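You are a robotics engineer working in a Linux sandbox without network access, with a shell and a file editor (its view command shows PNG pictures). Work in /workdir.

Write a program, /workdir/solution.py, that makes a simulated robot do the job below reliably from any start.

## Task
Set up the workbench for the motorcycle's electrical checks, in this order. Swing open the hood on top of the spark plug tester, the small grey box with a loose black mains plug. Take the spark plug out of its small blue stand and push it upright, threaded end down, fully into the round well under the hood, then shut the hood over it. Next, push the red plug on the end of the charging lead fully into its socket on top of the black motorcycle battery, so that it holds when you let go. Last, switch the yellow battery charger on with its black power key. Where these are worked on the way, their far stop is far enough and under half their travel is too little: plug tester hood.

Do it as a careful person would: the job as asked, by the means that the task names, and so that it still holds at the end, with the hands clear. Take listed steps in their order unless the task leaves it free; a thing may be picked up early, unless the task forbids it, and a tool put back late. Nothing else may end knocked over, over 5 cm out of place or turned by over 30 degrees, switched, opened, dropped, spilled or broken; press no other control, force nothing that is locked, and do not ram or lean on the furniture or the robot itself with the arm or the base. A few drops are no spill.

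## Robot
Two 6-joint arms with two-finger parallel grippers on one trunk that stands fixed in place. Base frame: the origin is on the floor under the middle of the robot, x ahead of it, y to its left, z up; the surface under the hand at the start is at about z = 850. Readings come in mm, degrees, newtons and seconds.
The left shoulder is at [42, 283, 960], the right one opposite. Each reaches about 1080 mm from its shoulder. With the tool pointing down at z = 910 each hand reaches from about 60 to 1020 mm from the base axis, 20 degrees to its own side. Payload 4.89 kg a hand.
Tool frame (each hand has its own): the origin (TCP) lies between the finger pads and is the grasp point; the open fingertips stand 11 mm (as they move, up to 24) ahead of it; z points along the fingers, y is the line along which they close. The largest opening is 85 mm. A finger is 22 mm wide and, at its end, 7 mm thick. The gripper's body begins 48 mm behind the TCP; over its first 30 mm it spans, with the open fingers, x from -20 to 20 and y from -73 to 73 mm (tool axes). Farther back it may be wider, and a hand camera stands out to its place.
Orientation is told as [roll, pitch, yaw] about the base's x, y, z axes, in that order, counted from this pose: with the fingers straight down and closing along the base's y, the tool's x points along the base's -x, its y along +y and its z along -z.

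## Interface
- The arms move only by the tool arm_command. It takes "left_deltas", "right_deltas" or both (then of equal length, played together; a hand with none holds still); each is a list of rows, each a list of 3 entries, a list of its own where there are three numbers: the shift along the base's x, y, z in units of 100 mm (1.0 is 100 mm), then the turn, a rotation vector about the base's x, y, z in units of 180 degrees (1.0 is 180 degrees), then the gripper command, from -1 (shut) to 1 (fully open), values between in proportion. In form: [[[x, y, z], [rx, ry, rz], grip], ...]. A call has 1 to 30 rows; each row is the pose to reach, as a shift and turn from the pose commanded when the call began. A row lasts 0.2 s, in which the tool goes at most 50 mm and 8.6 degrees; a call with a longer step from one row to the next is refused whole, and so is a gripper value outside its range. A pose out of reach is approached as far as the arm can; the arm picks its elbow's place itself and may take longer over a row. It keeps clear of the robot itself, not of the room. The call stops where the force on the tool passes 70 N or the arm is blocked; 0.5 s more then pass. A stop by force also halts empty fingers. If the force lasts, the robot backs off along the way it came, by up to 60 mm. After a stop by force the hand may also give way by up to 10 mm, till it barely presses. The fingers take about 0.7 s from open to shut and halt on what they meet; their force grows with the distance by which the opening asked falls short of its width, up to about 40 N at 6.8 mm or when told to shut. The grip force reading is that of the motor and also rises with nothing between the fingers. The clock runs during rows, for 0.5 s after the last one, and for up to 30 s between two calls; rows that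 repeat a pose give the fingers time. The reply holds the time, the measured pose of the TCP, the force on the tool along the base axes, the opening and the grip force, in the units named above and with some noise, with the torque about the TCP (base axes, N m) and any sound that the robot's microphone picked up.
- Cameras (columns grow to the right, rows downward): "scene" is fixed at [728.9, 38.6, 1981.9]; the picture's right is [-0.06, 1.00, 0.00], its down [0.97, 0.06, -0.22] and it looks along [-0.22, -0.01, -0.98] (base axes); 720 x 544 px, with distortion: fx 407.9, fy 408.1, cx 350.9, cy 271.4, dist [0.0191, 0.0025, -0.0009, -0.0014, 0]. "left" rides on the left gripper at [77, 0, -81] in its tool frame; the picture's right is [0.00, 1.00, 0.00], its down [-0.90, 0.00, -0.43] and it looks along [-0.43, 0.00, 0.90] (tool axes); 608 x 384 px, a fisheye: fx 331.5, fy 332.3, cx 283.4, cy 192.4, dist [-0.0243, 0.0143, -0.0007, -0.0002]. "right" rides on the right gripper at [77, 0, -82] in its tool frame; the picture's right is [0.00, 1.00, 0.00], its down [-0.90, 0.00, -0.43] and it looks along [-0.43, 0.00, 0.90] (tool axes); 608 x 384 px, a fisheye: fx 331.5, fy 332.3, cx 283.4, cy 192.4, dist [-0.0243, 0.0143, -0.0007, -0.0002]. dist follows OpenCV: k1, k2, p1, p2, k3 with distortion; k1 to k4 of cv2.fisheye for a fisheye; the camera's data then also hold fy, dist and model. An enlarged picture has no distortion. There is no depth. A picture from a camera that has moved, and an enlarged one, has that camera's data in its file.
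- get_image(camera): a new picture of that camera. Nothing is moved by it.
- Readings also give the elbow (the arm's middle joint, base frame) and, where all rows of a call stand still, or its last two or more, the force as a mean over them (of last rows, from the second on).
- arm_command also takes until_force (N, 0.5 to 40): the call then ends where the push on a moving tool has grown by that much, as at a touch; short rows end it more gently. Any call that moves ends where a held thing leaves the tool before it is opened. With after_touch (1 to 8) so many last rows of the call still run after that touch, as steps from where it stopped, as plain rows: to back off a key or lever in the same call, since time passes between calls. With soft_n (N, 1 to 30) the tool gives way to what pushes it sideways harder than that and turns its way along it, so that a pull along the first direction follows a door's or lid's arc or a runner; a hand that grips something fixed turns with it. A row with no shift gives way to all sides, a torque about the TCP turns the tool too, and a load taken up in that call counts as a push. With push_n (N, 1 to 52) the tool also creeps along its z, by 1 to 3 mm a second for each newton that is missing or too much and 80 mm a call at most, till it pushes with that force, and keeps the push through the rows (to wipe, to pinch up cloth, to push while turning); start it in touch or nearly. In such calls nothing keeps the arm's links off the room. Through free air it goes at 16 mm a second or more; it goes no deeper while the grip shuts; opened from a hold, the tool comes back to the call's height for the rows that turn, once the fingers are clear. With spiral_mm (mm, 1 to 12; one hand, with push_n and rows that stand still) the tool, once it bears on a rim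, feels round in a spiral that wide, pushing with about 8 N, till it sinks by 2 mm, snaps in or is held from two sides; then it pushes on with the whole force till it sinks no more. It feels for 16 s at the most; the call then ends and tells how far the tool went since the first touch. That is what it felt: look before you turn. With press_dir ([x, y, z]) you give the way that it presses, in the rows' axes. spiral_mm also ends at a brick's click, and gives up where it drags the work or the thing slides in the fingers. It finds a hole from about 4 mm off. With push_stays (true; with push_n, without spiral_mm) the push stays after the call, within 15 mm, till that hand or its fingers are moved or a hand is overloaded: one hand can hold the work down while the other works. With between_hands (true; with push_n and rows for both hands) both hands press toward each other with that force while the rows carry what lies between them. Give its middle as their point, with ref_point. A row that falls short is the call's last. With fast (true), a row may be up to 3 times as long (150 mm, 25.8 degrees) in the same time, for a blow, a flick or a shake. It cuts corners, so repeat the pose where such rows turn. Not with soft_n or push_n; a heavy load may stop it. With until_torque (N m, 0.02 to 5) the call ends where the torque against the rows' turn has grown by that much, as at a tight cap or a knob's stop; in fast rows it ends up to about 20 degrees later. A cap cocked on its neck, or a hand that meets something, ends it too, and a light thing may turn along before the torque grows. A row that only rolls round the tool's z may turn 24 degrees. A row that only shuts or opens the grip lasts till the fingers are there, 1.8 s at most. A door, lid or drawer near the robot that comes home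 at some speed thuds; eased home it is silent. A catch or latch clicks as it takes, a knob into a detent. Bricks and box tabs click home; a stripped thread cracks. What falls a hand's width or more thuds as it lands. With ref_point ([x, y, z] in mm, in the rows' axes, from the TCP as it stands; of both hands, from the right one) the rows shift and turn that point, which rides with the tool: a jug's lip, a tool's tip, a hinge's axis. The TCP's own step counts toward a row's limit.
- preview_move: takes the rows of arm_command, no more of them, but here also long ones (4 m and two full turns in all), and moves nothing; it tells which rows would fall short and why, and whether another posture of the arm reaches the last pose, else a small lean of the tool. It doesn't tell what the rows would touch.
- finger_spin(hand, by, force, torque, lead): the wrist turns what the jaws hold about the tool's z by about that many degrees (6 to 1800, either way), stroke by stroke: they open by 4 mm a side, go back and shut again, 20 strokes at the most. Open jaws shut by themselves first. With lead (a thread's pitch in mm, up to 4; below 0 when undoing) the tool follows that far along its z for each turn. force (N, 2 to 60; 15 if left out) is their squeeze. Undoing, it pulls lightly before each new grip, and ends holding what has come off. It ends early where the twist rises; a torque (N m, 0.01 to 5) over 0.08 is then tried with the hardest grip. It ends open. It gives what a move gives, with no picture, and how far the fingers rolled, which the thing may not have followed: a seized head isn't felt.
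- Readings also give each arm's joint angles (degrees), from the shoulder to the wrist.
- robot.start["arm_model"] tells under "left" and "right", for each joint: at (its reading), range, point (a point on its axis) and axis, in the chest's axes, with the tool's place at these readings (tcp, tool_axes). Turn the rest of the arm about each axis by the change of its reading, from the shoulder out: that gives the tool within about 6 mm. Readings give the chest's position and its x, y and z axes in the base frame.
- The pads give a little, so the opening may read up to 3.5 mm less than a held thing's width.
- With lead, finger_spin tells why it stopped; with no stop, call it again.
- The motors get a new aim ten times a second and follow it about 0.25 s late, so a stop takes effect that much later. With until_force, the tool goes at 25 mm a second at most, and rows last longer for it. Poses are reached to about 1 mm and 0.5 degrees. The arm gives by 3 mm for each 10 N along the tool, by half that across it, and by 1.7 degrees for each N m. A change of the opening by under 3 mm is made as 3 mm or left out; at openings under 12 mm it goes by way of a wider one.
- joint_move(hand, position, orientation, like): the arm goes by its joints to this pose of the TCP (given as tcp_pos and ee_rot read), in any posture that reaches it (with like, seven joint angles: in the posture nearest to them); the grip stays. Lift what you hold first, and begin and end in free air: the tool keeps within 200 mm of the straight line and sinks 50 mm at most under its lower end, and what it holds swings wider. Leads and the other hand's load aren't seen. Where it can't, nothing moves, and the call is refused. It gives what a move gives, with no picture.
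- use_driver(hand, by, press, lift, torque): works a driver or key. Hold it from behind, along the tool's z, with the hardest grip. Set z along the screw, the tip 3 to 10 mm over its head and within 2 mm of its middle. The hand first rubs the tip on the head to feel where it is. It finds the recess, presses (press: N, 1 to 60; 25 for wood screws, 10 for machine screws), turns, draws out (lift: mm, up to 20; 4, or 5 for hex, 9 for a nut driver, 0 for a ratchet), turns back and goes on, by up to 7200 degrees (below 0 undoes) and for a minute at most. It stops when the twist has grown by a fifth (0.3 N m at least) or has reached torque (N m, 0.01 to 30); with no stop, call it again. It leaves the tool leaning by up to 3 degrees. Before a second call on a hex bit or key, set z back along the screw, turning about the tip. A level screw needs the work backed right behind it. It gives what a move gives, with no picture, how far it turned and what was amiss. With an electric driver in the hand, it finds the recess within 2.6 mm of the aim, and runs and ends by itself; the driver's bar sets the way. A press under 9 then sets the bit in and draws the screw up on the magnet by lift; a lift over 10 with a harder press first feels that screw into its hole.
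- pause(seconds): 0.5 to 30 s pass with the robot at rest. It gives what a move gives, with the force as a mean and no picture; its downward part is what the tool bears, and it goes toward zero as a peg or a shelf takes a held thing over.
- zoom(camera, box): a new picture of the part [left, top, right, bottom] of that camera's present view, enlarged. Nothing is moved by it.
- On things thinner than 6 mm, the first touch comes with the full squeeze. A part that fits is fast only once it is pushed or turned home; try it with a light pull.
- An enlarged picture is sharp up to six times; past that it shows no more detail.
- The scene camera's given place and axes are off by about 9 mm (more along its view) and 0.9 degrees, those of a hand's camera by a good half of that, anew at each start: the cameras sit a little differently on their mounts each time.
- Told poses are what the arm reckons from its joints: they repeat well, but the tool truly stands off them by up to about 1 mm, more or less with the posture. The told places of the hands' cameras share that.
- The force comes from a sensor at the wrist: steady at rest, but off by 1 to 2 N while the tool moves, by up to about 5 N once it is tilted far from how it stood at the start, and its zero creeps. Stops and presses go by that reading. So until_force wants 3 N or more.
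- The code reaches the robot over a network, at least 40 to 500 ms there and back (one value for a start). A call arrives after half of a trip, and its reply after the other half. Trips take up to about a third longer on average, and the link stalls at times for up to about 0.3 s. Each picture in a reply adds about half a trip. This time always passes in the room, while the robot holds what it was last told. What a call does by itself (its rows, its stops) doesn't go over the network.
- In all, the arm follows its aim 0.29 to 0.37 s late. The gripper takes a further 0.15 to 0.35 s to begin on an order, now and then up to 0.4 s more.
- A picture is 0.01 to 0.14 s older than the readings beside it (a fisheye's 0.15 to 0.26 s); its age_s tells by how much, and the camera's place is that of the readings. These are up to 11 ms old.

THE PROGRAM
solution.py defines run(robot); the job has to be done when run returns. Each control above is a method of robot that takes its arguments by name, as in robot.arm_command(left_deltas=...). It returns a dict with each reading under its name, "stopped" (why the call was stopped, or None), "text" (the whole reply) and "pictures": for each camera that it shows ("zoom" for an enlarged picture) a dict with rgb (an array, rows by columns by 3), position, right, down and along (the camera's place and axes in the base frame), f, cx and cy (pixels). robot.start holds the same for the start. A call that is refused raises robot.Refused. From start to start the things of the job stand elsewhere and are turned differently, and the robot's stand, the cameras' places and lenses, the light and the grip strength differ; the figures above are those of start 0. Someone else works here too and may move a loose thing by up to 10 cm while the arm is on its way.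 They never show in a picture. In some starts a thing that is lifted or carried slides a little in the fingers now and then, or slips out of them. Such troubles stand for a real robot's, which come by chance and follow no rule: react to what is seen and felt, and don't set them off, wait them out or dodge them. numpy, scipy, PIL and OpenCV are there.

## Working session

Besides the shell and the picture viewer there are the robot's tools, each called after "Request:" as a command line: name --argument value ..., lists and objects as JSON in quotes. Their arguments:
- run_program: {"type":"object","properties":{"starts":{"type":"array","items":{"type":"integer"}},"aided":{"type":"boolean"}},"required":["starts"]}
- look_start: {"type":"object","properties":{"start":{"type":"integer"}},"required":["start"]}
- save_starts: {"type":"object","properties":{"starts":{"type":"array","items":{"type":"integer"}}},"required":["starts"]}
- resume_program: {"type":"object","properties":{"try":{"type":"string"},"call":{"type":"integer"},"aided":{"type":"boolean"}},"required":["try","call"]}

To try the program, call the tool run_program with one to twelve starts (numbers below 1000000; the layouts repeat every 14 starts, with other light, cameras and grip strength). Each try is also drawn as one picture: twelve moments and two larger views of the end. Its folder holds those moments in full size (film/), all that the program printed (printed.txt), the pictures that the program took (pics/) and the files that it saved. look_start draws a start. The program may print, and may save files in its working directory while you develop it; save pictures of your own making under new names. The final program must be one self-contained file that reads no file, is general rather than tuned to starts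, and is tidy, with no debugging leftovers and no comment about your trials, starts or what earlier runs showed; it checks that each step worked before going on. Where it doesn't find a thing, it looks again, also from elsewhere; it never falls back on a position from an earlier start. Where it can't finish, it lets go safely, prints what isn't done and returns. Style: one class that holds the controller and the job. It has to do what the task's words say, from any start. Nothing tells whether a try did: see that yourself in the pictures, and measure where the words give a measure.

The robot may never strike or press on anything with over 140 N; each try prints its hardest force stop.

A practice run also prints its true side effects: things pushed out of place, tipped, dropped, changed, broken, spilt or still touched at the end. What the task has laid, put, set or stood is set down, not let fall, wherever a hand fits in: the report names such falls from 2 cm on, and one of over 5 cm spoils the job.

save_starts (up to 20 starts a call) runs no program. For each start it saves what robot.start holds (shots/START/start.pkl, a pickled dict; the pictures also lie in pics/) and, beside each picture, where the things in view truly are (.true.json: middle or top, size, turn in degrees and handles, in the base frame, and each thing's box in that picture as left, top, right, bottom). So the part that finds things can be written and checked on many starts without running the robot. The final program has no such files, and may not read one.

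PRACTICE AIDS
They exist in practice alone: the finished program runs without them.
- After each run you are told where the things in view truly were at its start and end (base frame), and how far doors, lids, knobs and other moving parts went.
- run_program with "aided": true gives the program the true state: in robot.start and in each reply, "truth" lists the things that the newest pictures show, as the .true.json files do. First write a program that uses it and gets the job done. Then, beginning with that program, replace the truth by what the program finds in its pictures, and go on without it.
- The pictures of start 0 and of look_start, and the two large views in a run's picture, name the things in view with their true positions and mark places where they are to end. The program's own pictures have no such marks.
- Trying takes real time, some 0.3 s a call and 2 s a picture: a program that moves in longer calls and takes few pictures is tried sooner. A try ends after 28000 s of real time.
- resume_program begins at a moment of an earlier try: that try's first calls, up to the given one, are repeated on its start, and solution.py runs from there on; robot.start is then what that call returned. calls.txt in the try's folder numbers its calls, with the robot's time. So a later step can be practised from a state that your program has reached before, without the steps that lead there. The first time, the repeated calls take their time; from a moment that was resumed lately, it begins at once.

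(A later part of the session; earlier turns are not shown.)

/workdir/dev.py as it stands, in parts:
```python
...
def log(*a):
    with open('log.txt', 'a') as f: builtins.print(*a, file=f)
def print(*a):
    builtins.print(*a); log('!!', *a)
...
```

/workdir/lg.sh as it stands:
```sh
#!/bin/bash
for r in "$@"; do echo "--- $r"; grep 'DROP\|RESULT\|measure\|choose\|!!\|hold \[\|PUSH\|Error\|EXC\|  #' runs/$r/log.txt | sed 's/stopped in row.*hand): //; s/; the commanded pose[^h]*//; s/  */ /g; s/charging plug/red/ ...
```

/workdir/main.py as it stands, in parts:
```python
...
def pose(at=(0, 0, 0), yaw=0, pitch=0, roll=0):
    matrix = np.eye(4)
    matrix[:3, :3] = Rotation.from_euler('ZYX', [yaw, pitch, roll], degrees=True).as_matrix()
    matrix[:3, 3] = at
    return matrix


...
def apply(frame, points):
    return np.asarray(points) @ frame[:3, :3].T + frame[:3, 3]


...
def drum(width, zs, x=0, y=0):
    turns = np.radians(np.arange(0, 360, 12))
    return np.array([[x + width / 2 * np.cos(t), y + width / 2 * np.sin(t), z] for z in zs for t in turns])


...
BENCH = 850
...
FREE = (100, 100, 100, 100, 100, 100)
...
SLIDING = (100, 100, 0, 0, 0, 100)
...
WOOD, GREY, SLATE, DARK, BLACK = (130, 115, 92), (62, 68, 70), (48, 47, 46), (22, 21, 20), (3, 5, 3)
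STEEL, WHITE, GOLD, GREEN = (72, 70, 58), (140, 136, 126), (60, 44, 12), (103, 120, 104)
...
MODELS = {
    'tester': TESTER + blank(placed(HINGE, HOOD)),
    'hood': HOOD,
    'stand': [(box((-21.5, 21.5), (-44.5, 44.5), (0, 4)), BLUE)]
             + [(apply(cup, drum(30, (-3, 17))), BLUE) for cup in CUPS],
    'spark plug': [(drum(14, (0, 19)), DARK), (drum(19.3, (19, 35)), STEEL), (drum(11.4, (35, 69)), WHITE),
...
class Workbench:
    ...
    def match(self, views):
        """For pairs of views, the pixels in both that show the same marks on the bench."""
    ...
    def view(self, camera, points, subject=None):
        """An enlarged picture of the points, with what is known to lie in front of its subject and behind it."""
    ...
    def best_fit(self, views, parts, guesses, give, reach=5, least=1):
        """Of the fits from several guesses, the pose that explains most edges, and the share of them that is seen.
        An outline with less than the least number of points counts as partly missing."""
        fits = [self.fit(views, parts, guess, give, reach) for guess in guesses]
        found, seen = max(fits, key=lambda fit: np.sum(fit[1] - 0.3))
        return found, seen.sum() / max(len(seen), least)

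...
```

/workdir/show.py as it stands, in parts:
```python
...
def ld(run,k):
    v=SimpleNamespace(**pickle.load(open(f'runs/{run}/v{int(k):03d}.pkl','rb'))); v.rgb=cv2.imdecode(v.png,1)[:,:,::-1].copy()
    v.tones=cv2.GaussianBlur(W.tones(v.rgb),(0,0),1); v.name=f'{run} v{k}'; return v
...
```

Request:
run_program --starts '[22,23,24,25,26,27]' --aided true

```text
start 22: the program ran to its end; ended at 467 s after 260 calls; force stops 0; side effects: none; picture: runs/022_start22/film.png
truly, at the start (base frame, mm): plug tester hood middle [385.0, 0.0, 973.0], turned to -0.0 degrees (shut 0.0, open 80.0); spark plug middle [420.0, 243.0, 896.0], turned -90.0 degrees; plug tester well top [400.0, 0.0, 910.0], turned -90.0 degrees; motorcycle battery middle [681.0, 233.0, 921.0], turned -103.0 degrees; charger power key middle [935.0, 158.0, 924.0], slid to -0.0 (shut 0.0, open 2.0); plug test key middle [310.0, -49.0, 911.0], slid to -0.0 (shut 0.0, open 2.0); spark plug tester plug middle [440.0, -150.0, 871.0], turned -90.0 degrees; spark plug tester middle [364.0, 0.0, 889.0], turned -90.0 degrees; spark plug tester cord middle [391.0, -109.0, 868.0]; copper paste tin middle [525.0, 310.0, 863.0], turned -90.0 degrees; sponge middle [530.0, -155.0, 866.0]; radiator cap middle [635.0, 380.0, 856.0], turned -90.0 degrees; bronze bush middle [720.0, 400.0, 890.0], slid to 0.0 (shut 0.0, open 26.0); spark plug stand middle [420.0, 220.0, 861.0], turned -90.0 degrees; suspension rocker middle [720.0, 400.0, 864.0], turned -90.0 degrees; wire brush middle [625.0, -60.0, 870.0], turned -90.0 degrees
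truly, at the end (base frame, mm): plug tester hood middle [489.0, 0.0, 975.0], turned to 80.0 degrees (shut 0.0, open 80.0); spark plug middle [423.0, 316.0, 859.0], turned -1.0 degrees; plug tester well top [400.0, 0.0, 910.0], turned -90.0 degrees; motorcycle battery middle [681.0, 233.0, 921.0], turned -103.0 degrees; charger power key middle [935.0, 158.0, 924.0], slid to -0.0 (shut 0.0, open 2.0); lid middle [540.0, -700.0, 1065.0], turned -180.0 degrees; measuring jug middle [530.0, -520.0, 922.0], turned -90.0 degrees; bronze bush middle [720.0, 400.0, 890.0], slid to 0.0 (shut 0.0, open 26.0); press ram middle [910.0, 440.0, 1045.0], slid to 0.0 (shut 0.0, open 36.0); radiator cap middle [635.0, 380.0, 856.0], turned -90.0 degrees; copper paste tin middle [525.0, 310.0, 863.0], turned -90.0 degrees; brake disc middle [570.0, -320.0, 852.0], turned -90.0 degrees; motor oil bottle middle [540.0, -700.0, 961.0], turned -180.0 degrees; M10 hex bolt middle [670.0, -513.0, 858.0], turned -10.0 degrees; suspension rocker middle [720.0, 400.0, 864.0], turned -90.0 degrees; press lever middle [986.0, 390.0, 1190.0], turned to 0.0 degrees (shut 0.0, open 114.0)
truly, parts that move: plug tester hood turns from 0 (shut) to 80 (open) degrees: -0 at the start, -0 to 80 on the way, 80 at the end; charger power key slides from 0 (shut) to 2 (open) mm: -0 at the start, -0 to -0 on the way, -0 at the end; plug test key slides from 0 (shut) to 2 (open) mm: -0 at the start, -0 to -0 on the way, -0 at the end; bronze bush slides from 0 (shut) to 26 (open) mm: 0 at the start, 0 to 0 on the way, 0 at the end; press ram slides from 0 (shut) to 36 (open) mm: 0 at the start, 0 to 0 on the way, 0 at the end; bath timer dial turns from 0 (shut) to 90 (open) degrees: 0 at the start, 0 to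 0 on the way, 0 at the end; bath start key slides from 0 (shut) to 2 (open) mm: -0 at the start, -0 to -0 on the way, -0 at the end; high tension contact slides from 0 (shut) to 5 (open) mm: -0 at the start, -0 to -0 on the way, -0 at the end
Could not spark: it slipped out of the fingers
Could not spark: the tester is no longer where it was
Could not spark: the tester is no longer where it was
Could not spark: the tester is no longer where it was
Could not spark: the tester is no longer where it was

start 23: the program ran to its end; ended at 586 s after 369 calls; force stops 0; side effects: spark plug was dropped, not set down; picture: runs/022_start23/film.png
truly, at the start (base frame, mm): plug tester hood middle [385.0, -50.0, 973.0], turned to -0.0 degrees (shut 0.0, open 80.0); spark plug middle [420.0, 193.0, 896.0], turned -90.0 degrees; plug tester well top [400.0, -50.0, 910.0], turned -90.0 degrees; motorcycle battery middle [717.0, 190.0, 921.0], turned 93.0 degrees; charger power key middle [935.0, 108.0, 924.0], slid to -0.0 (shut 0.0, open 2.0); plug test key middle [310.0, -99.0, 911.0], slid to -0.0 (shut 0.0, open 2.0); spark plug tester middle [364.0, -50.0, 889.0], turned -90.0 degrees; copper paste tin middle [525.0, 260.0, 863.0], turned -90.0 degrees; spark plug tester cord middle [391.0, -159.0, 868.0]; spark plug tester plug middle [440.0, -200.0, 871.0], turned -90.0 degrees; spark plug stand middle [420.0, 170.0, 861.0], turned -90.0 degrees; radiator cap middle [635.0, 330.0, 856.0], turned -90.0 degrees; bronze bush middle [720.0, 350.0, 890.0], slid to 0.0 (shut 0.0, open 26.0); sponge middle [530.0, -205.0, 866.0]; spanner middle [580.0, 120.0, 854.0], turned -90.0 degrees
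truly, at the end (base frame, mm): plug tester hood middle [490.0, -50.0, 975.0], turned to 80.0 degrees (shut 0.0, open 80.0); spark plug middle [345.0, 118.0, 859.0], turned -92.0 degrees; plug tester well top [401.0, -50.0, 910.0], turned -90.0 degrees; motorcycle battery middle [717.0, 190.0, 921.0], turned 93.0 degrees; charger power key middle [935.0, 108.0, 924.0], slid to -0.0 (shut 0.0, open 2.0); measuring jug middle [530.0, -570.0, 922.0], turned -90.0 degrees; lid middle [540.0, -750.0, 1065.0], turned -180.0 degrees; bronze bush middle [720.0, 350.0, 890.0], slid to 0.0 (shut 0.0, open 26.0); brake disc middle [570.0, -370.0, 852.0], turned -90.0 degrees; press ram middle [910.0, 390.0, 1045.0], slid to 0.0 (shut 0.0, open 36.0); radiator cap middle [635.0, 330.0, 856.0], turned -90.0 degrees; red workshop rag middle [600.0, 554.0, 855.0], its own corners [[470.0, 679.0, 853.0], [472.0, 432.0, 855.0], [729.0, 433.0, 853.0], [730.0, 680.0, 854.0]], 97% lying open; copper paste tin middle [525.0, 260.0, 863.0], turned -90.0 degrees; suspension rocker middle [720.0, 350.0, 864.0], turned -90.0 degrees; M10 hex bolt middle [670.0, -563.0, 858.0], turned -10.0 degrees; press lever middle [986.0, 340.0, 1190.0], turned to 0.0 degrees (shut 0.0, open 114.0)
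truly, parts that move: plug tester hood turns from 0 (shut) to 80 (open) degrees: -0 at the start, -0 to 80 on the way, 80 at the end; charger power key slides from 0 (shut) to 2 (open) mm: -0 at the start, -0 to -0 on the way, -0 at the end; plug test key slides from 0 (shut) to 2 (open) mm: -0 at the start, -0 to -0 on the way, -0 at the end; bronze bush slides from 0 (shut) to 26 (open) mm: 0 at the start, 0 to 0 on the way, 0 at the end; press ram slides from 0 (shut) to 36 (open) mm: 0 at the start, 0 to 0 on the way, 0 at the end; press lever turns from 0 (shut) to 114 (open) degrees: 0 at the start, 0 to 0 on the way, 0 at the end; bath timer dial turns from 0 (shut) to 90 (open) degrees: 0 at the start, 0 to 0 on the way, 0 at the end; bath start key slides from 0 (shut) to 2 (open) mm: -0 at the start, -0 to -0 on the way, -0 at the end
Could not spark: it slipped out of the fingers
Could not spark: it slipped out of the fingers
Could not spark: something is in the way
Could not spark: something is in the way
Could not spark: something is in the way
Could not spark: something is in the way

start 24: the program ran to its end; ended at 712 s after 449 calls; force stops 0; side effects: spark plug is still touched; spark plug was dropped, not set down; picture: runs/022_start24/film.png
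truly, at the start (base frame, mm): plug tester hood middle [385.0, 0.0, 973.0], turned to -0.0 degrees (shut 0.0, open 80.0); spark plug middle [420.0, 243.0, 896.0], turned -90.0 degrees; plug tester well top [400.0, 0.0, 910.0], turned -90.0 degrees; motorcycle battery middle [678.0, 227.0, 921.0], turned -104.0 degrees; charger power key middle [935.0, 158.0, 924.0], slid to -0.0 (shut 0.0, open 2.0); plug test key middle [310.0, -49.0, 911.0], slid to -0.0 (shut 0.0, open 2.0); copper paste tin middle [525.0, 310.0, 863.0], turned -90.0 degrees; spark plug tester middle [364.0, 0.0, 889.0], turned -90.0 degrees; spark plug tester plug middle [440.0, -150.0, 871.0], turned -90.0 degrees; spark plug stand middle [420.0, 220.0, 861.0], turned -90.0 degrees; spark plug tester cord middle [391.0, -109.0, 868.0]; radiator cap middle [635.0, 380.0, 856.0], turned -90.0 degrees; spanner middle [580.0, 170.0, 854.0], turned -90.0 degrees; sponge middle [530.0, -155.0, 866.0]; bronze bush middle [720.0, 400.0, 890.0], slid to 0.0 (shut 0.0, open 26.0)
truly, at the end (base frame, mm): plug tester hood middle [490.0, 0.0, 975.0], turned to 80.0 degrees (shut 0.0, open 80.0); spark plug middle [150.0, -62.0, 805.0], turned 47.0 degrees; plug tester well top [401.0, 0.0, 910.0], turned -90.0 degrees; motorcycle battery middle [678.0, 227.0, 921.0], turned -104.0 degrees; charger power key middle [935.0, 158.0, 924.0], slid to -0.0 (shut 0.0, open 2.0); lid middle [540.0, -700.0, 1065.0], turned -180.0 degrees; measuring jug middle [530.0, -520.0, 922.0], turned -90.0 degrees; bronze bush middle [720.0, 400.0, 890.0], slid to 0.0 (shut 0.0, open 26.0); press ram middle [910.0, 440.0, 1045.0], slid to 0.0 (shut 0.0, open 36.0); radiator cap middle [635.0, 380.0, 856.0], turned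 -90.0 degrees; copper paste tin middle [525.0, 310.0, 863.0], turned -90.0 degrees; brake disc middle [570.0, -320.0, 852.0], turned -90.0 degrees; motor oil bottle middle [540.0, -700.0, 961.0], turned -180.0 degrees; M10 hex bolt middle [670.0, -513.0, 858.0], turned -10.0 degrees; suspension rocker middle [720.0, 400.0, 864.0], turned -90.0 degrees; press lever middle [986.0, 390.0, 1190.0], turned to 0.0 degrees (shut 0.0, open 114.0)
truly, parts that move: plug tester hood turns from 0 (shut) to 80 (open) degrees: -0 at the start, -0 to 80 on the way, 80 at the end; charger power key slides from 0 (shut) to 2 (open) mm: -0 at the start, -0 to -0 on the way, -0 at the end; plug test key slides from 0 (shut) to 2 (open) mm: -0 at the start, -0 to -0 on the way, -0 at the end; bronze bush slides from 0 (shut) to 26 (open) mm: 0 at the start, 0 to 0 on the way, 0 at the end; press ram slides from 0 (shut) to 36 (open) mm: 0 at the start, 0 to 0 on the way, 0 at the end; press lever turns from 0 (shut) to 114 (open) degrees: 0 at the start, 0 to 0 on the way, 0 at the end; bath timer dial turns from 0 (shut) to 90 (open) degrees: 0 at the start, 0 to 0 on the way, 0 at the end; bath start key slides from 0 (shut) to 2 (open) mm: -0 at the start, -0 to -0 on the way, -0 at the end
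Could not spark: it slipped out of the fingers
Could not spark: the spark plug is no longer where it was
Could not spark: the tester is no longer where it was
Could not spark: it slipped out of the fingers
Could not spark: the spark plug is nowhere to be seen

start 25: the program ran to its end; ended at 402 s after 247 calls; force stops 0; side effects: spark plug was dropped, not set down; picture: runs/022_start25/film.png
truly, at the start (base frame, mm): plug tester hood middle [385.0, -50.0, 973.0], turned to -0.0 degrees (shut 0.0, open 80.0); spark plug middle [420.0, 193.0, 896.0], turned -90.0 degrees; plug tester well top [400.0, -50.0, 910.0], turned -90.0 degrees; motorcycle battery middle [685.0, 150.0, 921.0], turned -178.0 degrees; charger power key middle [935.0, 108.0, 924.0], slid to -0.0 (shut 0.0, open 2.0); spark plug tester plug middle [440.0, -200.0, 871.0], turned -90.0 degrees; plug test key middle [310.0, -99.0, 911.0], slid to -0.0 (shut 0.0, open 2.0); copper paste tin middle [525.0, 260.0, 863.0], turned -90.0 degrees; spark plug tester cord middle [391.0, -159.0, 868.0]; radiator cap middle [635.0, 330.0, 856.0], turned -90.0 degrees; bronze bush middle [720.0, 350.0, 890.0], slid to 0.0 (shut 0.0, open 26.0); sponge middle [530.0, -205.0, 866.0]; spark plug tester middle [364.0, -50.0, 889.0], turned -90.0 degrees; suspension rocker middle [720.0, 350.0, 864.0], turned -90.0 degrees; wire brush middle [625.0, -110.0, 870.0], turned -90.0 degrees; press ram middle [910.0, 390.0, 1045.0], slid to 0.0 (shut 0.0, open 36.0)
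truly, at the end (base frame, mm): plug tester hood middle [489.0, -50.0, 975.0], turned to 80.0 degrees (shut 0.0, open 80.0); spark plug middle [350.0, 143.0, 858.0], turned -167.0 degrees; plug tester well top [400.0, -50.0, 910.0], turned -90.0 degrees; motorcycle battery middle [685.0, 150.0, 921.0], turned -178.0 degrees; charger power key middle [935.0, 108.0, 924.0], slid to -0.0 (shut 0.0, open 2.0); measuring jug middle [530.0, -570.0, 922.0], turned -90.0 degrees; lid middle [540.0, -750.0, 1065.0], turned -180.0 degrees; bronze bush middle [720.0, 350.0, 890.0], slid to 0.0 (shut 0.0, open 26.0); press ram middle [910.0, 390.0, 1045.0], slid to 0.0 (shut 0.0, open 36.0); brake disc middle [570.0, -370.0, 852.0], turned -90.0 degrees; radiator cap middle [635.0, 330.0, 856.0], turned -90.0 degrees; red workshop rag middle [600.0, 554.0, 855.0], its own corners [[470.0, 679.0, 853.0], [472.0, 432.0, 855.0], [729.0, 433.0, 853.0], [730.0, 680.0, 854.0]], 97% lying open; copper paste tin middle [525.0, 260.0, 863.0], turned -90.0 degrees; suspension rocker middle [720.0, 350.0, 864.0], turned -90.0 degrees; press lever middle [986.0, 340.0, 1190.0], turned to 0.0 degrees (shut 0.0, open 114.0); M10 hex bolt middle [670.0, -563.0, 858.0], turned -10.0 degrees
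truly, parts that move: plug tester hood turns from 0 (shut) to 80 (open) degrees: -0 at the start, -0 to 80 on the way, 80 at the end; charger power key slides from 0 (shut) to 2 (open) mm: -0 at the start, -0 to -0 on the way, -0 at the end; plug test key slides from 0 (shut) to 2 (open) mm: -0 at the start, -0 to -0 on the way, -0 at the end; bronze bush slides from 0 (shut) to 26 (open) mm: 0 at the start, 0 to 0 on the way, 0 at the end; press ram slides from 0 (shut) to 36 (open) mm: 0 at the start, 0 to 0 on the way, 0 at the end; press lever turns from 0 (shut) to 114 (open) degrees: 0 at the start, 0 to 0 on the way, 0 at the end; bath timer dial turns from 0 (shut) to 90 (open) degrees: 0 at the start, 0 to 0 on the way, 0 at the end; bath start key slides from 0 (shut) to 2 (open) mm: -0 at the start, -0 to -0 on the way, -0 at the end
Could not spark: it slipped out of the fingers
Could not spark: something is in the way
Could not spark: something is in the way
Could not spark: something is in the way
Could not spark: something is in the way

start 26: the program ran to its end; ended at 982 s after 641 calls; force stops 0; side effects: spark plug was dropped, not set down; picture: runs/022_start26/film.png
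truly, at the start (base frame, mm): plug tester hood middle [385.0, -50.0, 973.0], turned to -0.0 degrees (shut 0.0, open 80.0); spark plug middle [420.0, 192.0, 896.0], turned -90.0 degrees; plug tester well top [400.0, -50.0, 910.0], turned -90.0 degrees; motorcycle battery middle [665.0, 126.0, 921.0], turned 87.0 degrees; charger power key middle [935.0, 108.0, 924.0], slid to -0.0 (shut 0.0, open 2.0); plug test key middle [310.0, -99.0, 911.0], slid to -0.0 (shut 0.0, open 2.0); spark plug tester plug middle [440.0, -200.0, 871.0], turned -90.0 degrees; copper paste tin middle [525.0, 260.0, 863.0], turned -90.0 degrees; spark plug tester cord middle [391.0, -159.0, 868.0]; spark plug tester middle [364.0, -50.0, 889.0], turned -90.0 degrees; sponge middle [530.0, -205.0, 866.0]; spark plug stand middle [420.0, 170.0, 861.0], turned -90.0 degrees; radiator cap middle [635.0, 330.0, 856.0], turned -90.0 degrees; wire brush middle [625.0, -110.0, 870.0], turned -90.0 degrees; bronze bush middle [720.0, 350.0, 890.0], slid to 0.0 (shut 0.0, open 26.0); spanner middle [580.0, 120.0, 854.0], turned -90.0 degrees
truly, at the end (base frame, mm): plug tester hood middle [491.0, -50.0, 975.0], turned to 80.0 degrees (shut 0.0, open 80.0); spark plug middle [434.0, 43.0, 858.0], turned -117.0 degrees; plug tester well top [402.0, -50.0, 910.0], turned -90.0 degrees; motorcycle battery middle [665.0, 126.0, 921.0], turned 87.0 degrees; charger power key middle [935.0, 108.0, 924.0], slid to -0.0 (shut 0.0, open 2.0); measuring jug middle [530.0, -570.0, 922.0], turned -90.0 degrees; lid middle [540.0, -750.0, 1065.0], turned 180.0 degrees; bronze bush middle [720.0, 350.0, 890.0], slid to 0.0 (shut 0.0, open 26.0); brake disc middle [570.0, -370.0, 852.0], turned -90.0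 degrees; press ram middle [910.0, 390.0, 1045.0], slid to 0.0 (shut 0.0, open 36.0); radiator cap middle [635.0, 330.0, 856.0], turned -90.0 degrees; red workshop rag middle [600.0, 554.0, 855.0], its own corners [[470.0, 679.0, 853.0], [472.0, 432.0, 855.0], [729.0, 432.0, 853.0], [730.0, 680.0, 854.0]], 97% lying open; copper paste tin middle [525.0, 260.0, 863.0], turned -90.0 degrees; suspension rocker middle [720.0, 350.0, 864.0], turned -90.0 degrees; M10 hex bolt middle [670.0, -564.0, 858.0], turned -10.0 degrees; press lever middle [986.0, 340.0, 1190.0], turned to 0.0 degrees (shut 0.0, open 114.0)
truly, parts that move: plug tester hood turns from 0 (shut) to 80 (open) degrees: -0 at the start, -0 to 80 on the way, 80 at the end; charger power key slides from 0 (shut) to 2 (open) mm: -0 at the start, -0 to -0 on the way, -0 at the end; plug test key slides from 0 (shut) to 2 (open) mm: -0 at the start, -0 to -0 on the way, -0 at the end; bronze bush slides from 0 (shut) to 26 (open) mm: 0 at the start, 0 to 0 on the way, 0 at the end; press ram slides from 0 (shut) to 36 (open) mm: 0 at the start, 0 to 0 on the way, 0 at the end; press lever turns from 0 (shut) to 114 (open) degrees: 0 at the start, 0 to 0 on the way, 0 at the end; bath timer dial turns from 0 (shut) to 90 (open) degrees: 0 at the start, 0 to 0 on the way, 0 at the end; bath start key slides from 0 (shut) to 2 (open) mm: -0 at the start, -0 to -0 on the way, -0 at the end
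Could not spark: it slipped out of the fingers
Could not spark: something is in the way
Could not spark: something is in the way
Could not spark: the spark plug is nowhere to be seen
Could not spark: the spark plug is nowhere to be seen

start 27: the program ran to its end; ended at 457 s after 318 calls; force stops 0; side effects: none; picture: runs/022_start27/film.png
truly, at the start (base frame, mm): plug tester hood middle [385.0, -50.0, 973.0], turned to -0.0 degrees (shut 0.0, open 80.0); spark plug middle [420.0, 192.0, 896.0], turned -90.0 degrees; plug tester well top [400.0, -50.0, 910.0], turned -90.0 degrees; motorcycle battery middle [673.0, 193.0, 921.0], turned 86.0 degrees; charger power key middle [935.0, 108.0, 924.0], slid to -0.0 (shut 0.0, open 2.0); copper paste tin middle [525.0, 260.0, 863.0], turned -90.0 degrees; plug test key middle [310.0, -99.0, 911.0], slid to -0.0 (shut 0.0, open 2.0); spark plug stand middle [420.0, 170.0, 861.0], turned -90.0 degrees; radiator cap middle [635.0, 330.0, 856.0], turned -90.0 degrees; spark plug tester middle [364.0, -50.0, 889.0], turned -90.0 degrees; spanner middle [580.0, 120.0, 854.0], turned -90.0 degrees; bronze bush middle [720.0, 350.0, 890.0], slid to 0.0 (shut 0.0, open 26.0); spark plug tester cord middle [391.0, -159.0, 868.0]; spark plug tester plug middle [440.0, -200.0, 871.0], turned -90.0 degrees; suspension rocker middle [720.0, 350.0, 864.0], turned -90.0 degrees; sponge middle [530.0, -205.0, 866.0]
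truly, at the end (base frame, mm): plug tester hood middle [489.0, -51.0, 975.0], turned to 80.0 degrees (shut 0.0, open 80.0); spark plug middle [401.0, 94.0, 858.0], turned 43.0 degrees; plug tester well top [400.0, -50.0, 910.0], turned -90.0 degrees; motorcycle battery middle [673.0, 193.0, 921.0], turned 86.0 degrees; charger power key middle [935.0, 108.0, 924.0], slid to -0.0 (shut 0.0, open 2.0); measuring jug middle [530.0, -570.0, 922.0], turned -90.0 degrees; lid middle [540.0, -750.0, 1065.0], turned 180.0 degrees; bronze bush middle [720.0, 350.0, 890.0], slid to 0.0 (shut 0.0, open 26.0); press ram middle [910.0, 390.0, 1045.0], slid to 0.0 (shut 0.0, open 36.0); brake disc middle [570.0, -370.0, 852.0], turned -90.0 degrees; radiator cap middle [635.0, 330.0, 856.0], turned -90.0 degrees; red workshop rag middle [600.0, 554.0, 855.0], its own corners [[470.0, 679.0, 853.0], [472.0, 432.0, 855.0], [729.0, 432.0, 853.0], [730.0, 680.0, 854.0]], 97% lying open; copper paste tin middle [525.0, 260.0, 863.0], turned -90.0 degrees; suspension rocker middle [720.0, 350.0, 864.0], turned -90.0 degrees; press lever middle [986.0, 340.0, 1190.0], turned to 0.0 degrees (shut 0.0, open 114.0); M10 hex bolt middle [670.0, -564.0, 858.0], turned -10.0 degrees
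truly, parts that move: plug tester hood turns from 0 (shut) to 80 (open) degrees: -0 at the start, -0 to 80 on the way, 80 at the end; charger power key slides from 0 (shut) to 2 (open) mm: -0 at the start, -0 to -0 on the way, -0 at the end; plug test key slides from 0 (shut) to 2 (open) mm: -0 at the start, -0 to -0 on the way, -0 at the end; bronze bush slides from 0 (shut) to 26 (open) mm: 0 at the start, 0 to 0 on the way, 0 at the end; press ram slides from 0 (shut) to 36 (open) mm: 0 at the start, 0 to 0 on the way, 0 at the end; press lever turns from 0 (shut) to 114 (open) degrees: 0 at the start, 0 to 0 on the way, 0 at the end; bath timer dial turns from 0 (shut) to 90 (open) degrees: 0 at the start, 0 to 0 on the way, 0 at the end; bath start key slides from 0 (shut) to 2 (open) mm: -0 at the start, -0 to -0 on the way, -0 at the end
Could not spark: it slipped out of the fingers
Could not spark: the place is out of reach
Could not spark: the place is out of reach
Could not spark: the place is out of reach
Could not spark: the place is out of reach
```

```bash
cd /workdir && N=40 ./lg.sh 022_start22 022_start23 022_start24 022_start25 022_start26 022_start27 | cut -c1-135
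```

```text
--- 022_start22
 v37 #118 measure spk q0.77 [420.1 242.3 855.1] [118.9 0. 0. ] tilt 0 err [ 0.1 -0.7 0.1] tilt 0 -90.0
 choose left [415.1 242.4 917.6] [ -1.1 -15. 0. ] clear 19.7
 choose left [ 395.1 -0.4 1004.6] [ 0.4 -15.2 -0.2] clear 8.0
 hold [-0.1 0.2 1.3] before err [-0.8 1. 0.3] tilt 1
DROP spk 0.23 [410.6 199.8 164. ]
!! Could not spark: it slipped out of the fingers
 v53 #186 measure spk q0.57 [461.2 316.7 863.2] [-80.3 55.1 101.3] tilt 96 err [-1.6 -0.6 0.6] tilt 95 0.0
 choose left [402.3 317.8 876.1] [ 1.6 -20.4 -4.6] clear 6.6
 choose left [398.9 20.3 999.1] [90.4 75.8 -1.1] clear 3.1
 hold [-0. 0. 0.] before err [-0.8 0.1 2.6] tilt 2
!! Could not spark: the tester is no longer where it was
 choose left [399.1 20.5 999.1] [90. 75.8 -1.1] clear 3.1
 hold [-0. 0. 0.] before err [-0. 0.5 2.7] tilt 1
!! Could not spark: the tester is no longer where it was
 choose left [398.8 20.4 999.1] [90. 75.8 -1.1] clear 3.1
 hold [-0. 0. 0.] before err [-0.1 0.8 2.7] tilt 2
!! Could not spark: the tester is no longer where it was
 choose left [398.7 20.6 999.1] [90. 75.8 -1.1] clear 3.1
 hold [-0. 0. 0.] before err [-0.1 0.7 2.9] tilt 1
!! Could not spark: the tester is no longer where it was
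RESULT False
 #256 l [401.3 318.1 877.5] [ -5.2 -20.8 1.1] F [-0.6 -1.1 0. ] w 11.6 touch
--- 022_start23
 v37 #118 measure spk q0.82 [420.5 192.8 855.7] [137.2 0. 0. ] tilt 0 err [ 0.5 -0.2 0.7] tilt 0 -90.0
 choose left [415.5 192.6 918.2] [ 2.2 -15. 0. ] clear 20.3
 choose left [ 396.9 -50.9 1005. ] [ -0.5 -15. -0.2] clear 7.9
 hold [0. 0.2 0.6] before err [-0.3 0.6 0.2] tilt 1
 #145 l [ 406. 119.3 1014.4] [-15.6 -24.9 4.7] F [ 0.2 -0.8 0.7] w 38.3 heard: thud
DROP spk 0.36 [406. 119.1 164.5]
!! Could not spark: it slipped out of the fingers
 v51 #180 measure spk q0.77 [417. 105.3 849.9] [87.7 0. 0. ] tilt 0 err [-0. 0.3 -0.1] tilt 0 -122.0
 choose left [412.1 104.2 912.4] [ 12.7 -15. 0. ] clear 18.4
 choose left [ 395.4 -50.3 1005.5] [ -0.5 -15.3 -0.1] clear 8.7
 hold [ 0.1 -0.1 0.2] before err [ 1.4 -0.4 -0.2] tilt 0
 #203 l [396.2 -50.6 972.9] [ 0.3 -15.4 -0.3] F [-0.1 -0.3 1.5] w 11.6 touch
 #204 l [396.1 -50.9 972.8] [ 0.3 -15.9 -0.3] F [-1.2 0.2 14.1] w 11.6 PUSH 
RESULT True
 v63 #236 measure spk q0.88 [400.6 -50.3 911.5] [75.9 0. 0. ] tilt 0 err [ 0.6 -0.3 1.5] tilt 0 -135.0
 choose right [395.6 -50.4 974. ] [ 0.9 -15. -0. ] clear 16.2
 choose right [ 396.2 -51.5 1004.8] [ -0.5 -14.8 0. ] clear 8.9
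 hold [-0.1 -0. 0.3] before err [0.5 0.5 1.2] tilt 1
 #263 r [ 383.2 109.6 1015.7] [ 5.2 -31.3 -2.8] F [ 1.7 0.3 -0.1] w 38.3 heard: thud
DROP spk 0.43 [383.5 109.8 165.2]
!! Could not spark: it slipped out of the fingers
 v81 #306 measure spk q0.55 [378.8 113.3 863.5] [-95.9 -3.3 96.3] tilt 96 err [-0.7 0.2 1. ] tilt 95 -93.0
 choose left [316.4 120.5 876.7] [ -3.5 -36.2 -4.1] clear 12.7
 choose left [ 400.7 -70.8 1002.8] [-90.4 60.2 0.1] clear 2.2
 #322 l [ 441.5 -35.2 1079.8] [ 0. 60.4 -90.4] F [ 0.3 0.9 -0.7] w 11.2 touchh
!! Could not spark: something is in the way
 choose left [ 400.8 -70.1 1002.8] [-90.2 60.2 0.1] clear 2.2
 #334 l [ 440.6 -34.6 1063.5] [ 0.2 60.3 -90. ] F [1. 1.7 2. ] w 11.2 touch
!! Could not spark: something is in the way
 choose left [ 401.2 -70. 1002.8] [-90.1 60.2 0.1] clear 2.2
 #346 l [ 440.9 -34.8 1063.7] [ 0. 60.5 -90.2] F [0.1 1.7 1.5] w 11.2 touch
!! Could not spark: something is in the way
 choose left [ 400.7 -70.1 1002.8] [-90.1 60.2 0.1] clear 2.2
 #358 l [ 441. -34.6 1065.8] [ 0.2 59.8 -90. ] F [0.1 1.5 1.3] w 11.2 touch
!! Could not spark: something is in the way
RESULT False
 #365 l [315.4 120.3 878.9] [ -3.7 -35.7 -3.6] F [-0.1 -0.4 0.2] w 11.2 touch
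--- 022_start24
 v37 #118 measure spk q0.77 [419.7 242.9 854.5] [-104.8 0. 0. ] tilt 0 err [-0.3 -0.1 -0.5] tilt 0 -90.0
 choose left [414.7 242.9 917. ] [ 0.2 -15. -0. ] clear 19.1
 choose left [ 395.5 -0.7 1004.2] [ 0.2 -14.6 -0. ] clear 9.0
 hold [0.1 0.2 0.1] before err [ 0.1 0.5 -0.2] tilt 0
DROP spk 0.13 [412.6 202.9 163.7]
!! Could not spark: it slipped out of the fingers
 v56 #192 measure spk q0.56 [440.7 157.9 857.1] [171.4 52. -89.6] tilt 90 err [ 0.3 -1.6 -0.7] tilt 95 175.0
 choose left [429.5 102.1 876.7] [ 82.8 -13.6 -7.2] clear 2.6
!! Could not spark: the spk is no longer where it was
 v69 #237 measure spk q0.53 [438.4 156.7 866. ] [-1.8 61.1 97.7] tilt 94 err [-1.6 -2.8 5.3] tilt 95 175.0
 choose left [425.3 99.9 881.2] [ 84.9 -17.3 -14.3] clear 1.1
 choose left [400.7 19.2 999.2] [90.1 76.4 0.4] clear 1.1
 hold [ 0. -0. 0.] before err [-0.1 5.4 7.1] tilt 3
!! Could not spark: the tester is no longer where it was
 #265 l [ 386.6 -0.4 1120.9] [-0.2 -0.1 0.4] F [0. 0.5 0.7] w 0.0 the held thing left the tool; the comman
!! Could not spark: it slipped out of the fingers
!! Could not spark: the spk is nowhere to be seen
RESULT False
--- 022_start25
 v37 #118 measure spk q0.84 [420.4 192.7 855.5] [90. 0. 0.] tilt 0 err [ 0.4 -0.3 0.5] tilt 0 -90.0
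 choose left [415.4 192.7 918. ] [ 0. -15. 0.] clear 20.1
 choose left [ 394.6 -50.9 1004.7] [ -0. -15.1 0.1] clear 9.9
 hold [-0.2 -0. -0. ] before err [-0. 0.7 0.2] tilt 0
 #145 l [ 383.5 80.5 1015.4] [10.9 -1.3 -1.3] F [-0.5 0.2 -0.4] w 38.7 heard: thud
DROP spk 0.52 [383.3 80.5 165. ]
!! Could not spark: it slipped out of the fingers
 v53 #186 measure spk q0.62 [357. 103.9 861.9] [ 21.3 -71.2 -102.3] tilt 94 err [0.2 1.3 1.1] tilt 95 -168.0
 choose left [347.8 165.5 877.6] [-78.3 -33.9 -4.1] clear 16.3
 choose left [ 399.9 -70.6 1003.2] [-90. 60. -0.] clear 1.5
 #201 l [ 440.1 -34.9 1080.2] [ -0.1 59.9 -90.1] F [-3.3 0.6 -0.5] w 11.6 touchh
!! Could not spark: something is in the way
 choose left [ 400.1 -70. 1003.2] [-90.1 60. -0. ] clear 1.5
 #213 l [ 440.4 -35.4 1080. ] [ -0.1 60.1 -89.9] F [-3.7 0.6 -0.4] w 11.6 touchh
!! Could not spark: something is in the way
 choose left [ 400.2 -70. 1003.2] [-90. 60. -0.] clear 1.5
 #225 l [ 440.4 -34.8 1080.2] [ 0.7 59.9 -89.4] F [-3.2 0.7 -0.5] w 11.6 touchh
!! Could not spark: something is in the way
 choose left [ 400.2 -70.3 1003.2] [-90. 60. -0.] clear 1.5
 #237 l [ 440.6 -35. 1080. ] [ -0.1 60.2 -90. ] F [-2.8 0.7 -0.3] w 11.6 touchh
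!! Could not spark: something is in the way
RESULT False
 #243 l [347. 166.7 877.9] [ -3.8 -34. -78.5] F [-0.6 0.6 1.8] w 11.6 touch
--- 022_start26
 v37 #118 measure spk q0.83 [419.9 192.7 854.6] [108.5 0. 0. ] tilt 0 err [-0.1 0.7 -0.4] tilt 0 -90.0
 choose left [414.9 192.4 917.1] [ 3.5 -15. -0. ] clear 19.2
 choose left [ 396.6 -50.5 1004.6] [ 0. -15.4 0.4] clear 8.7
 hold [ 0.2 -0. 0.3] before err [-0. -0.2 -0.9] tilt 0
 #145 l [ 376.2 85.5 1013.7] [-16.3 -10.4 3.9] F [-0.2 0.8 1.4] w 38.5 heard: thud
DROP spk 0.47 [376.6 85.3 163.9]
!! Could not spark: it slipped out of the fingers
 v54 #188 measure spk q0.45 [402.5 61.9 858.7] [-115.4 -46.9 -96.1] tilt 94 err [ 4. -1.4 -2.3] tilt 95 -117.0
 choose right [458.5 30.6 872.1] [-32.1 49.1 -3.2] clear -22.2
 #194 r [ 458.4 30.6 1010. ] [ -3.5 49.3 -32.5] F [-0.9 2.1 2.5] w 16.6 touch
!! Could not spark: something is in the way
 v65 #229 measure spk q0.44 [401.4 62.2 861. ] [-121.1 18.8 -93.9] tilt 94 err [ 2.8 -1.2 0.4] tilt 95 -117.0
 v84 #277 measure spk q0.45 [401.5 62.3 858.9] [62. 23.7 94.6] tilt 94 err [ 2.9 -1. -2. ] tilt 95 -117.0
 choose right [453.5 35.9 874. ] [147.9 -18. 9.2] clear -14.8
 #285 r [453.4 36.2 966.2] [ 9.5 -17.8 147.8] F [-0.4 2.5 1.3] w 16.6 touch
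!! Could not spark: something is in the way
 v95 #321 measure spk q0.44 [401.6 62.5 859.6] [-132.7 72.5 -103.5] tilt 94 err [ 3.1 -0.9 -1.3] tilt 95 -117.0
 v101 #341 measure spk q0.44 [402.1 62.3 858.6] [ -68.8 -85.2 -141. ] tilt 94 err [ 3.7 -1. -2.1] tilt 95 -117.0
 v108 #363 measure spk q0.45 [402. 62.2 859.8] [-120.5 9.2 -93.9] tilt 94 err [ 3.5 -1.2 -1. ] tilt 95 -117.0
!! Could not spark: the spk is nowhere to be seen
 v161 #497 measure spk q0.43 [401.5 62.3 860.3] [-129.5 68.9 -100.3] tilt 94 err [ 3. -1.1 -0.3] tilt 95 -117.0
 v176 #535 measure spk q0.44 [401.9 62. 859.2] [ 56.8 -45.1 94.8] tilt 93 err [ 3.5 -1.3 -1.3] tilt 95 -117.0
 v184 #559 measure spk q0.45 [402.3 61.9 859.4] [100.9 83.8 130.8] tilt 94 err [ 3.8 -1.4 -1.4] tilt 95 -117.0
!! Could not spark: the spk is nowhere to be seen
RESULT False
--- 022_start27
 v37 #118 measure spk q0.84 [420.5 192.4 855.1] [16.7 0. 0. ] tilt 0 err [0.5 0.4 0.1] tilt 0 -90.0
 choose left [415.5 192.2 917.6] [ 1.7 -15. -0. ] clear 19.7
 choose left [ 395.2 -49.8 1004.6] [ -0.1 -14.7 -0. ] clear 9.0
 hold [-0. 0.2 0.6] before err [ 0.1 -0.2 0. ] tilt 0
DROP spk 0.87 [371.5 13. 164.5]
!! Could not spark: it slipped out of the fingers
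 v57 #194 measure spk q0.58 [373.4 67. 856.7] [139.7 69.3 96.3] tilt 92 err [ 2. 1.4 -2.9] tilt 95 43.0
 choose right [420.6 109.8 872.1] [49.6 47. 8.2] clear -7.1
 #199 r [ 424.3 90.3 1119.5] [ 7.6 45.1 47.4] F [ 1. 1.4 -1.9] w 16.0 right hand out of reach, approached as far as the arm can: r
!! Could not spark: the place is out of reach
 v67 #231 measure spk q0.62 [372. 66.9 861.6] [124.3 -60.8 100.4] tilt 95 err [0.7 0.9 0. ] tilt 95 43.0
 choose right [419. 110.8 874. ] [44.7 50. 1.8] clear 0.6
 #236 r [ 425.2 81.3 1118.6] [ 1.4 47.1 41.7] F [ 1.7 1.2 -2.1] w 16.3 right hand out of reach, approached as far as the arm can: 
!! Could not spark: the place is out of reach
 v78 #270 measure spk q0.57 [373.6 67.2 856.5] [-46.6 11.3 -92.1] tilt 92 err [ 2.2 1.5 -2.9] tilt 95 43.0
 choose right [418.7 112. 872.2] [40. 46.9 -5.4] clear -3.4
 #275 r [ 424.5 87.3 1119.2] [-5.7 44.5 38. ] F [ 1.6 1.1 -2.2] w 16.8 right hand out of reach, approached as far as the arm can: 
!! Could not spark: the place is out of reach
 v90 #311 measure spk q0.60 [372.5 66.7 860.5] [ -90.9 84. -134.5] tilt 94 err [ 1.2 0.8 -0.4] tilt 95 43.0
 choose right [418.2 111.8 873.9] [38.8 49. -6.5] clear 0.3
 #316 r [ 424.9 82.1 1119.1] [-5.7 45.9 37. ] F [ 1.5 1.3 -2.3] w 16.0 right hand out of reach, approached as far as the arm can: 
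!! Could not spark: the place is out of reach
RESULT False
```

```bash
cd /workdir && python show.py 022_start26 53 54 022_start24 55 56 022_start22 52 53 022_start27 56 57
```

```text
(no output)
```

View /workdir/tmp/a.png

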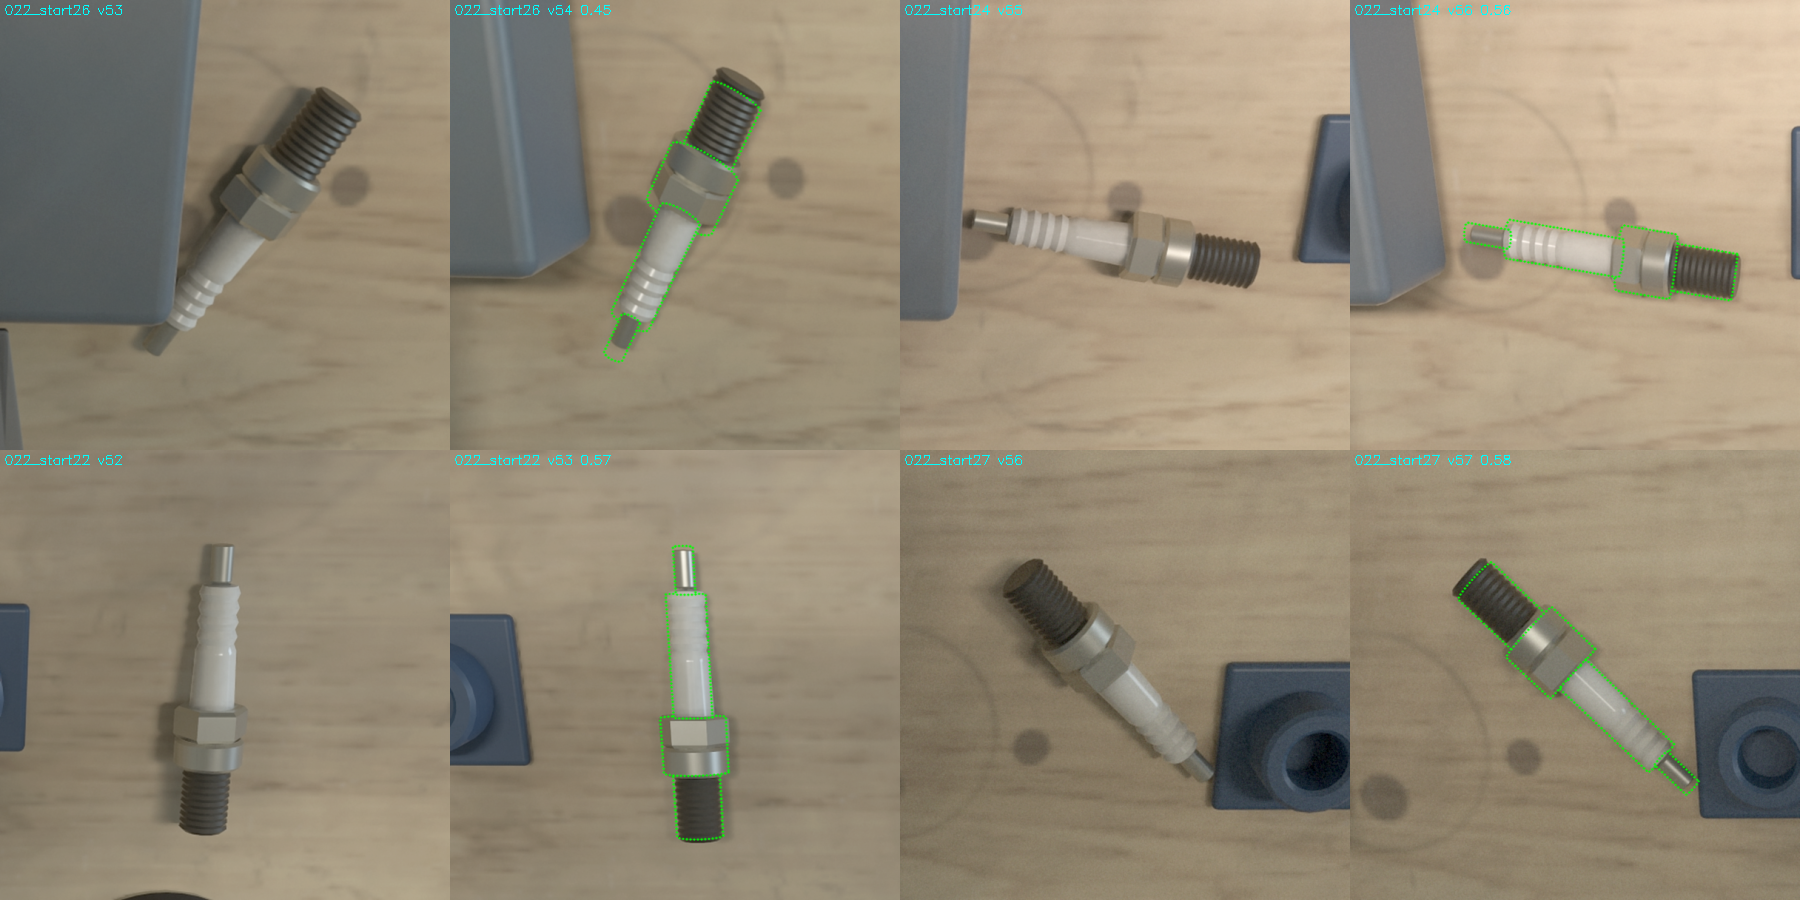

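```bash
cd /workdir && cat > t12.py <<'EOF'
import re,glob,sys
from show import *
cases=[]
for f in sorted(glob.glob('runs/02[0-2]_*/log.txt')):
    run=f.split('/')[1]; seen=set()
    for l in open(f):
        m=re.match(r'\s+v(\d+) #\d+ measure spark plug q(\S+) .*tilt (\d+) err',l)
        if m and int(m[3])>60:
            v=ld(run,m[1]); c=tuple(v.T['spark plug']['centre'])
            if c not in seen or len(cases)%3==0: cases.append((run,int(m[1]))); seen.add(c)
base=MODELS['spark plug']
variants={'base':base,
 'b':[(drum(13.6,(0,19)),DARK),(drum(19.3,(19,35)),STEEL),(drum(11.4,(35,69)),WHITE),(drum(5.6,(69,81.6)),STEEL)],
}
class V(Workbench):
    sort=False
    def outline(s,view,parts,spacing=5):
        if s.sort:
            a,b=parts[0][0].mean(0),parts[-1][0].mean(0)
            if (view.pose[:3,3]-(a+b)/2)@(b-a)<0: parts=parts[::-1]
        return super().outline(view,parts,spacing)
X=V.__new__(V)
for run,k in cases:
    views=[ld(run,k-1),ld(run,k)]; t=views[1].T['spark plug']; found=views[1].best[4]
    out=f'{run} {k} '
    for srt in (False,True):
        X.sort=srt; parts=base
        f,q=X.best_fit(views,parts,[found],FREE,10)
        out+=f' | free {q:.2f} {np.round(apply(f,[0,0,41])-t["centre"],1)}'
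        mid=apply(f,[0,0,41]); h=np.degrees(np.arctan2(f[1,2],f[0,2]))
        f,q=X.best_fit(views,parts,[pose([*mid[:2],BENCH],h+half)@pose([-41,0,12],pitch=95) for half in (0,180)],SLIDING,5)
        out+=f' snap {q:.2f} {np.round(apply(f,[0,0,41])-t["centre"],1)}'
    print(out)
EOF
python t12.py | sed 's/  */ /g'
```

```text
020_start21 65 | free 0.54 [-0.4 -0.1 0.5] snap 0.58 [-0.4 -0.4 0.4] | free 0.60 [-0.5 -0.1 0.7] snap 0.61 [-0.4 -0.2 0.4]
020_start29 56 | free 0.56 [-0.1 1.9 1.6] snap 0.54 [0.2 1.8 0.4] | free 0.52 [0.1 1.6 1.3] snap 0.54 [0.4 1.4 0.4]
021_start29 51 | free 0.66 [ 0.4 -0.8 -1. ] snap 0.64 [ 0.3 -0.6 0.4] | free 0.67 [ 0.4 -0.7 -0.7] snap 0.69 [ 0.2 -0.7 0.4]
021_start29 62 | free 0.62 [ 0.2 -0.7 0.6] snap 0.59 [ 0.3 -0.5 0.4] | free 0.65 [ 0.2 -0.6 0.6] snap 0.61 [ 0.1 -0.8 0.4]
021_start29 73 | free 0.63 [-0.3 -0.9 -1. ] snap 0.62 [-0.3 -0.7 -0.6] | free 0.66 [ 0. -0.7 -1.7] snap 0.63 [-0.5 -0.9 -0.6]
021_start32 97 | free 0.40 [ 217. 119.5 -110.3] snap 0.24 [214.3 119.1 -92.6] | free 0.42 [ 215. 118.2 -104.5] snap 0.32 [213. 116.7 -92.6]
021_start35 201 | free 0.36 [ 211.9 100.4 -105.7] snap 0.32 [208.9 101.7 -92.6] | free 0.50 [ 210.6 101.4 -102.2] snap 0.33 [208.9 102.7 -92.6]
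022_start22 53 | free 0.56 [-1.6 -0.6 0.6] snap 0.57 [-1.6 -0.6 0.4] | free 0.56 [-1.6 -0.6 0.6] snap 0.57 [-1.6 -0.6 0.4]
022_start23 81 | free 0.55 [-0.7 0.2 1.1] snap 0.51 [-0.7 0.2 0.4] | free 0.55 [-0.7 0.2 1.1] snap 0.51 [-0.7 0.2 0.4]
022_start24 56 | free 0.55 [ 0. -1.6 0.4] snap 0.50 [ 0. -1.4 0.4] | free 0.55 [ 0.1 -1.1 0.1] snap 0.55 [ 0. -1.3 0.4]
022_start25 53 | free 0.62 [0.2 1.3 1.1] snap 0.59 [0.3 1.1 0.4] | free 0.68 [0.1 1.3 1.2] snap 0.65 [0.3 1.1 0.4]
022_start26 54 | free 0.44 [ 4.1 -1.5 -2.4] snap 0.33 [ 3.5 -1.3 0.4] | free 0.52 [ 0.9 0.4 -1.7] snap 0.45 [0.5 0.4 0.4]
022_start26 65 | free 0.44 [ 2.8 -1.2 0.4] snap 0.43 [ 3. -1.4 0.4] | free 0.54 [0.4 0.2 0.7] snap 0.52 [0.4 0.2 0.4]
022_start27 57 | free 0.57 [ 2. 1.4 -2.9] snap 0.55 [0.5 0.7 0.4] | free 0.56 [0.7 1.1 1. ] snap 0.62 [1.3 1.5 0.4]
```

```bash
cd /workdir && grep 'out of reach' runs/022_start27/log.txt | head -2 | cut -c1-400; grep -n 'preview' runs/022_start27/calls.txt | head; sed -n '196,200p' runs/022_start27/calls.txt | cut -c1-300
```

```text
   #199 r [ 424.3   90.3 1119.5] [ 7.6 45.1 47.4] F [ 1.   1.4 -1.9] w 16.0   right hand out of reach, approached as far as the arm can: row 19 (row 19: joint 3 at its end (1 is at the shoulder); short by 20.0 mm and 2.0 degrees)
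!! Could not spark: the place is out of reach
119:119 169.3 s preview_move
130:130 189.9 s preview_move
197:197 281.9 s preview_move
234:234 335.2 s preview_move
273:273 389.1 s preview_move
314:314 445.4 s preview_move
196 280.9 s arm_command
197 281.9 s preview_move
198 283.4 s arm_command
199 288.0 s arm_command
200 289.4 s arm_command
```

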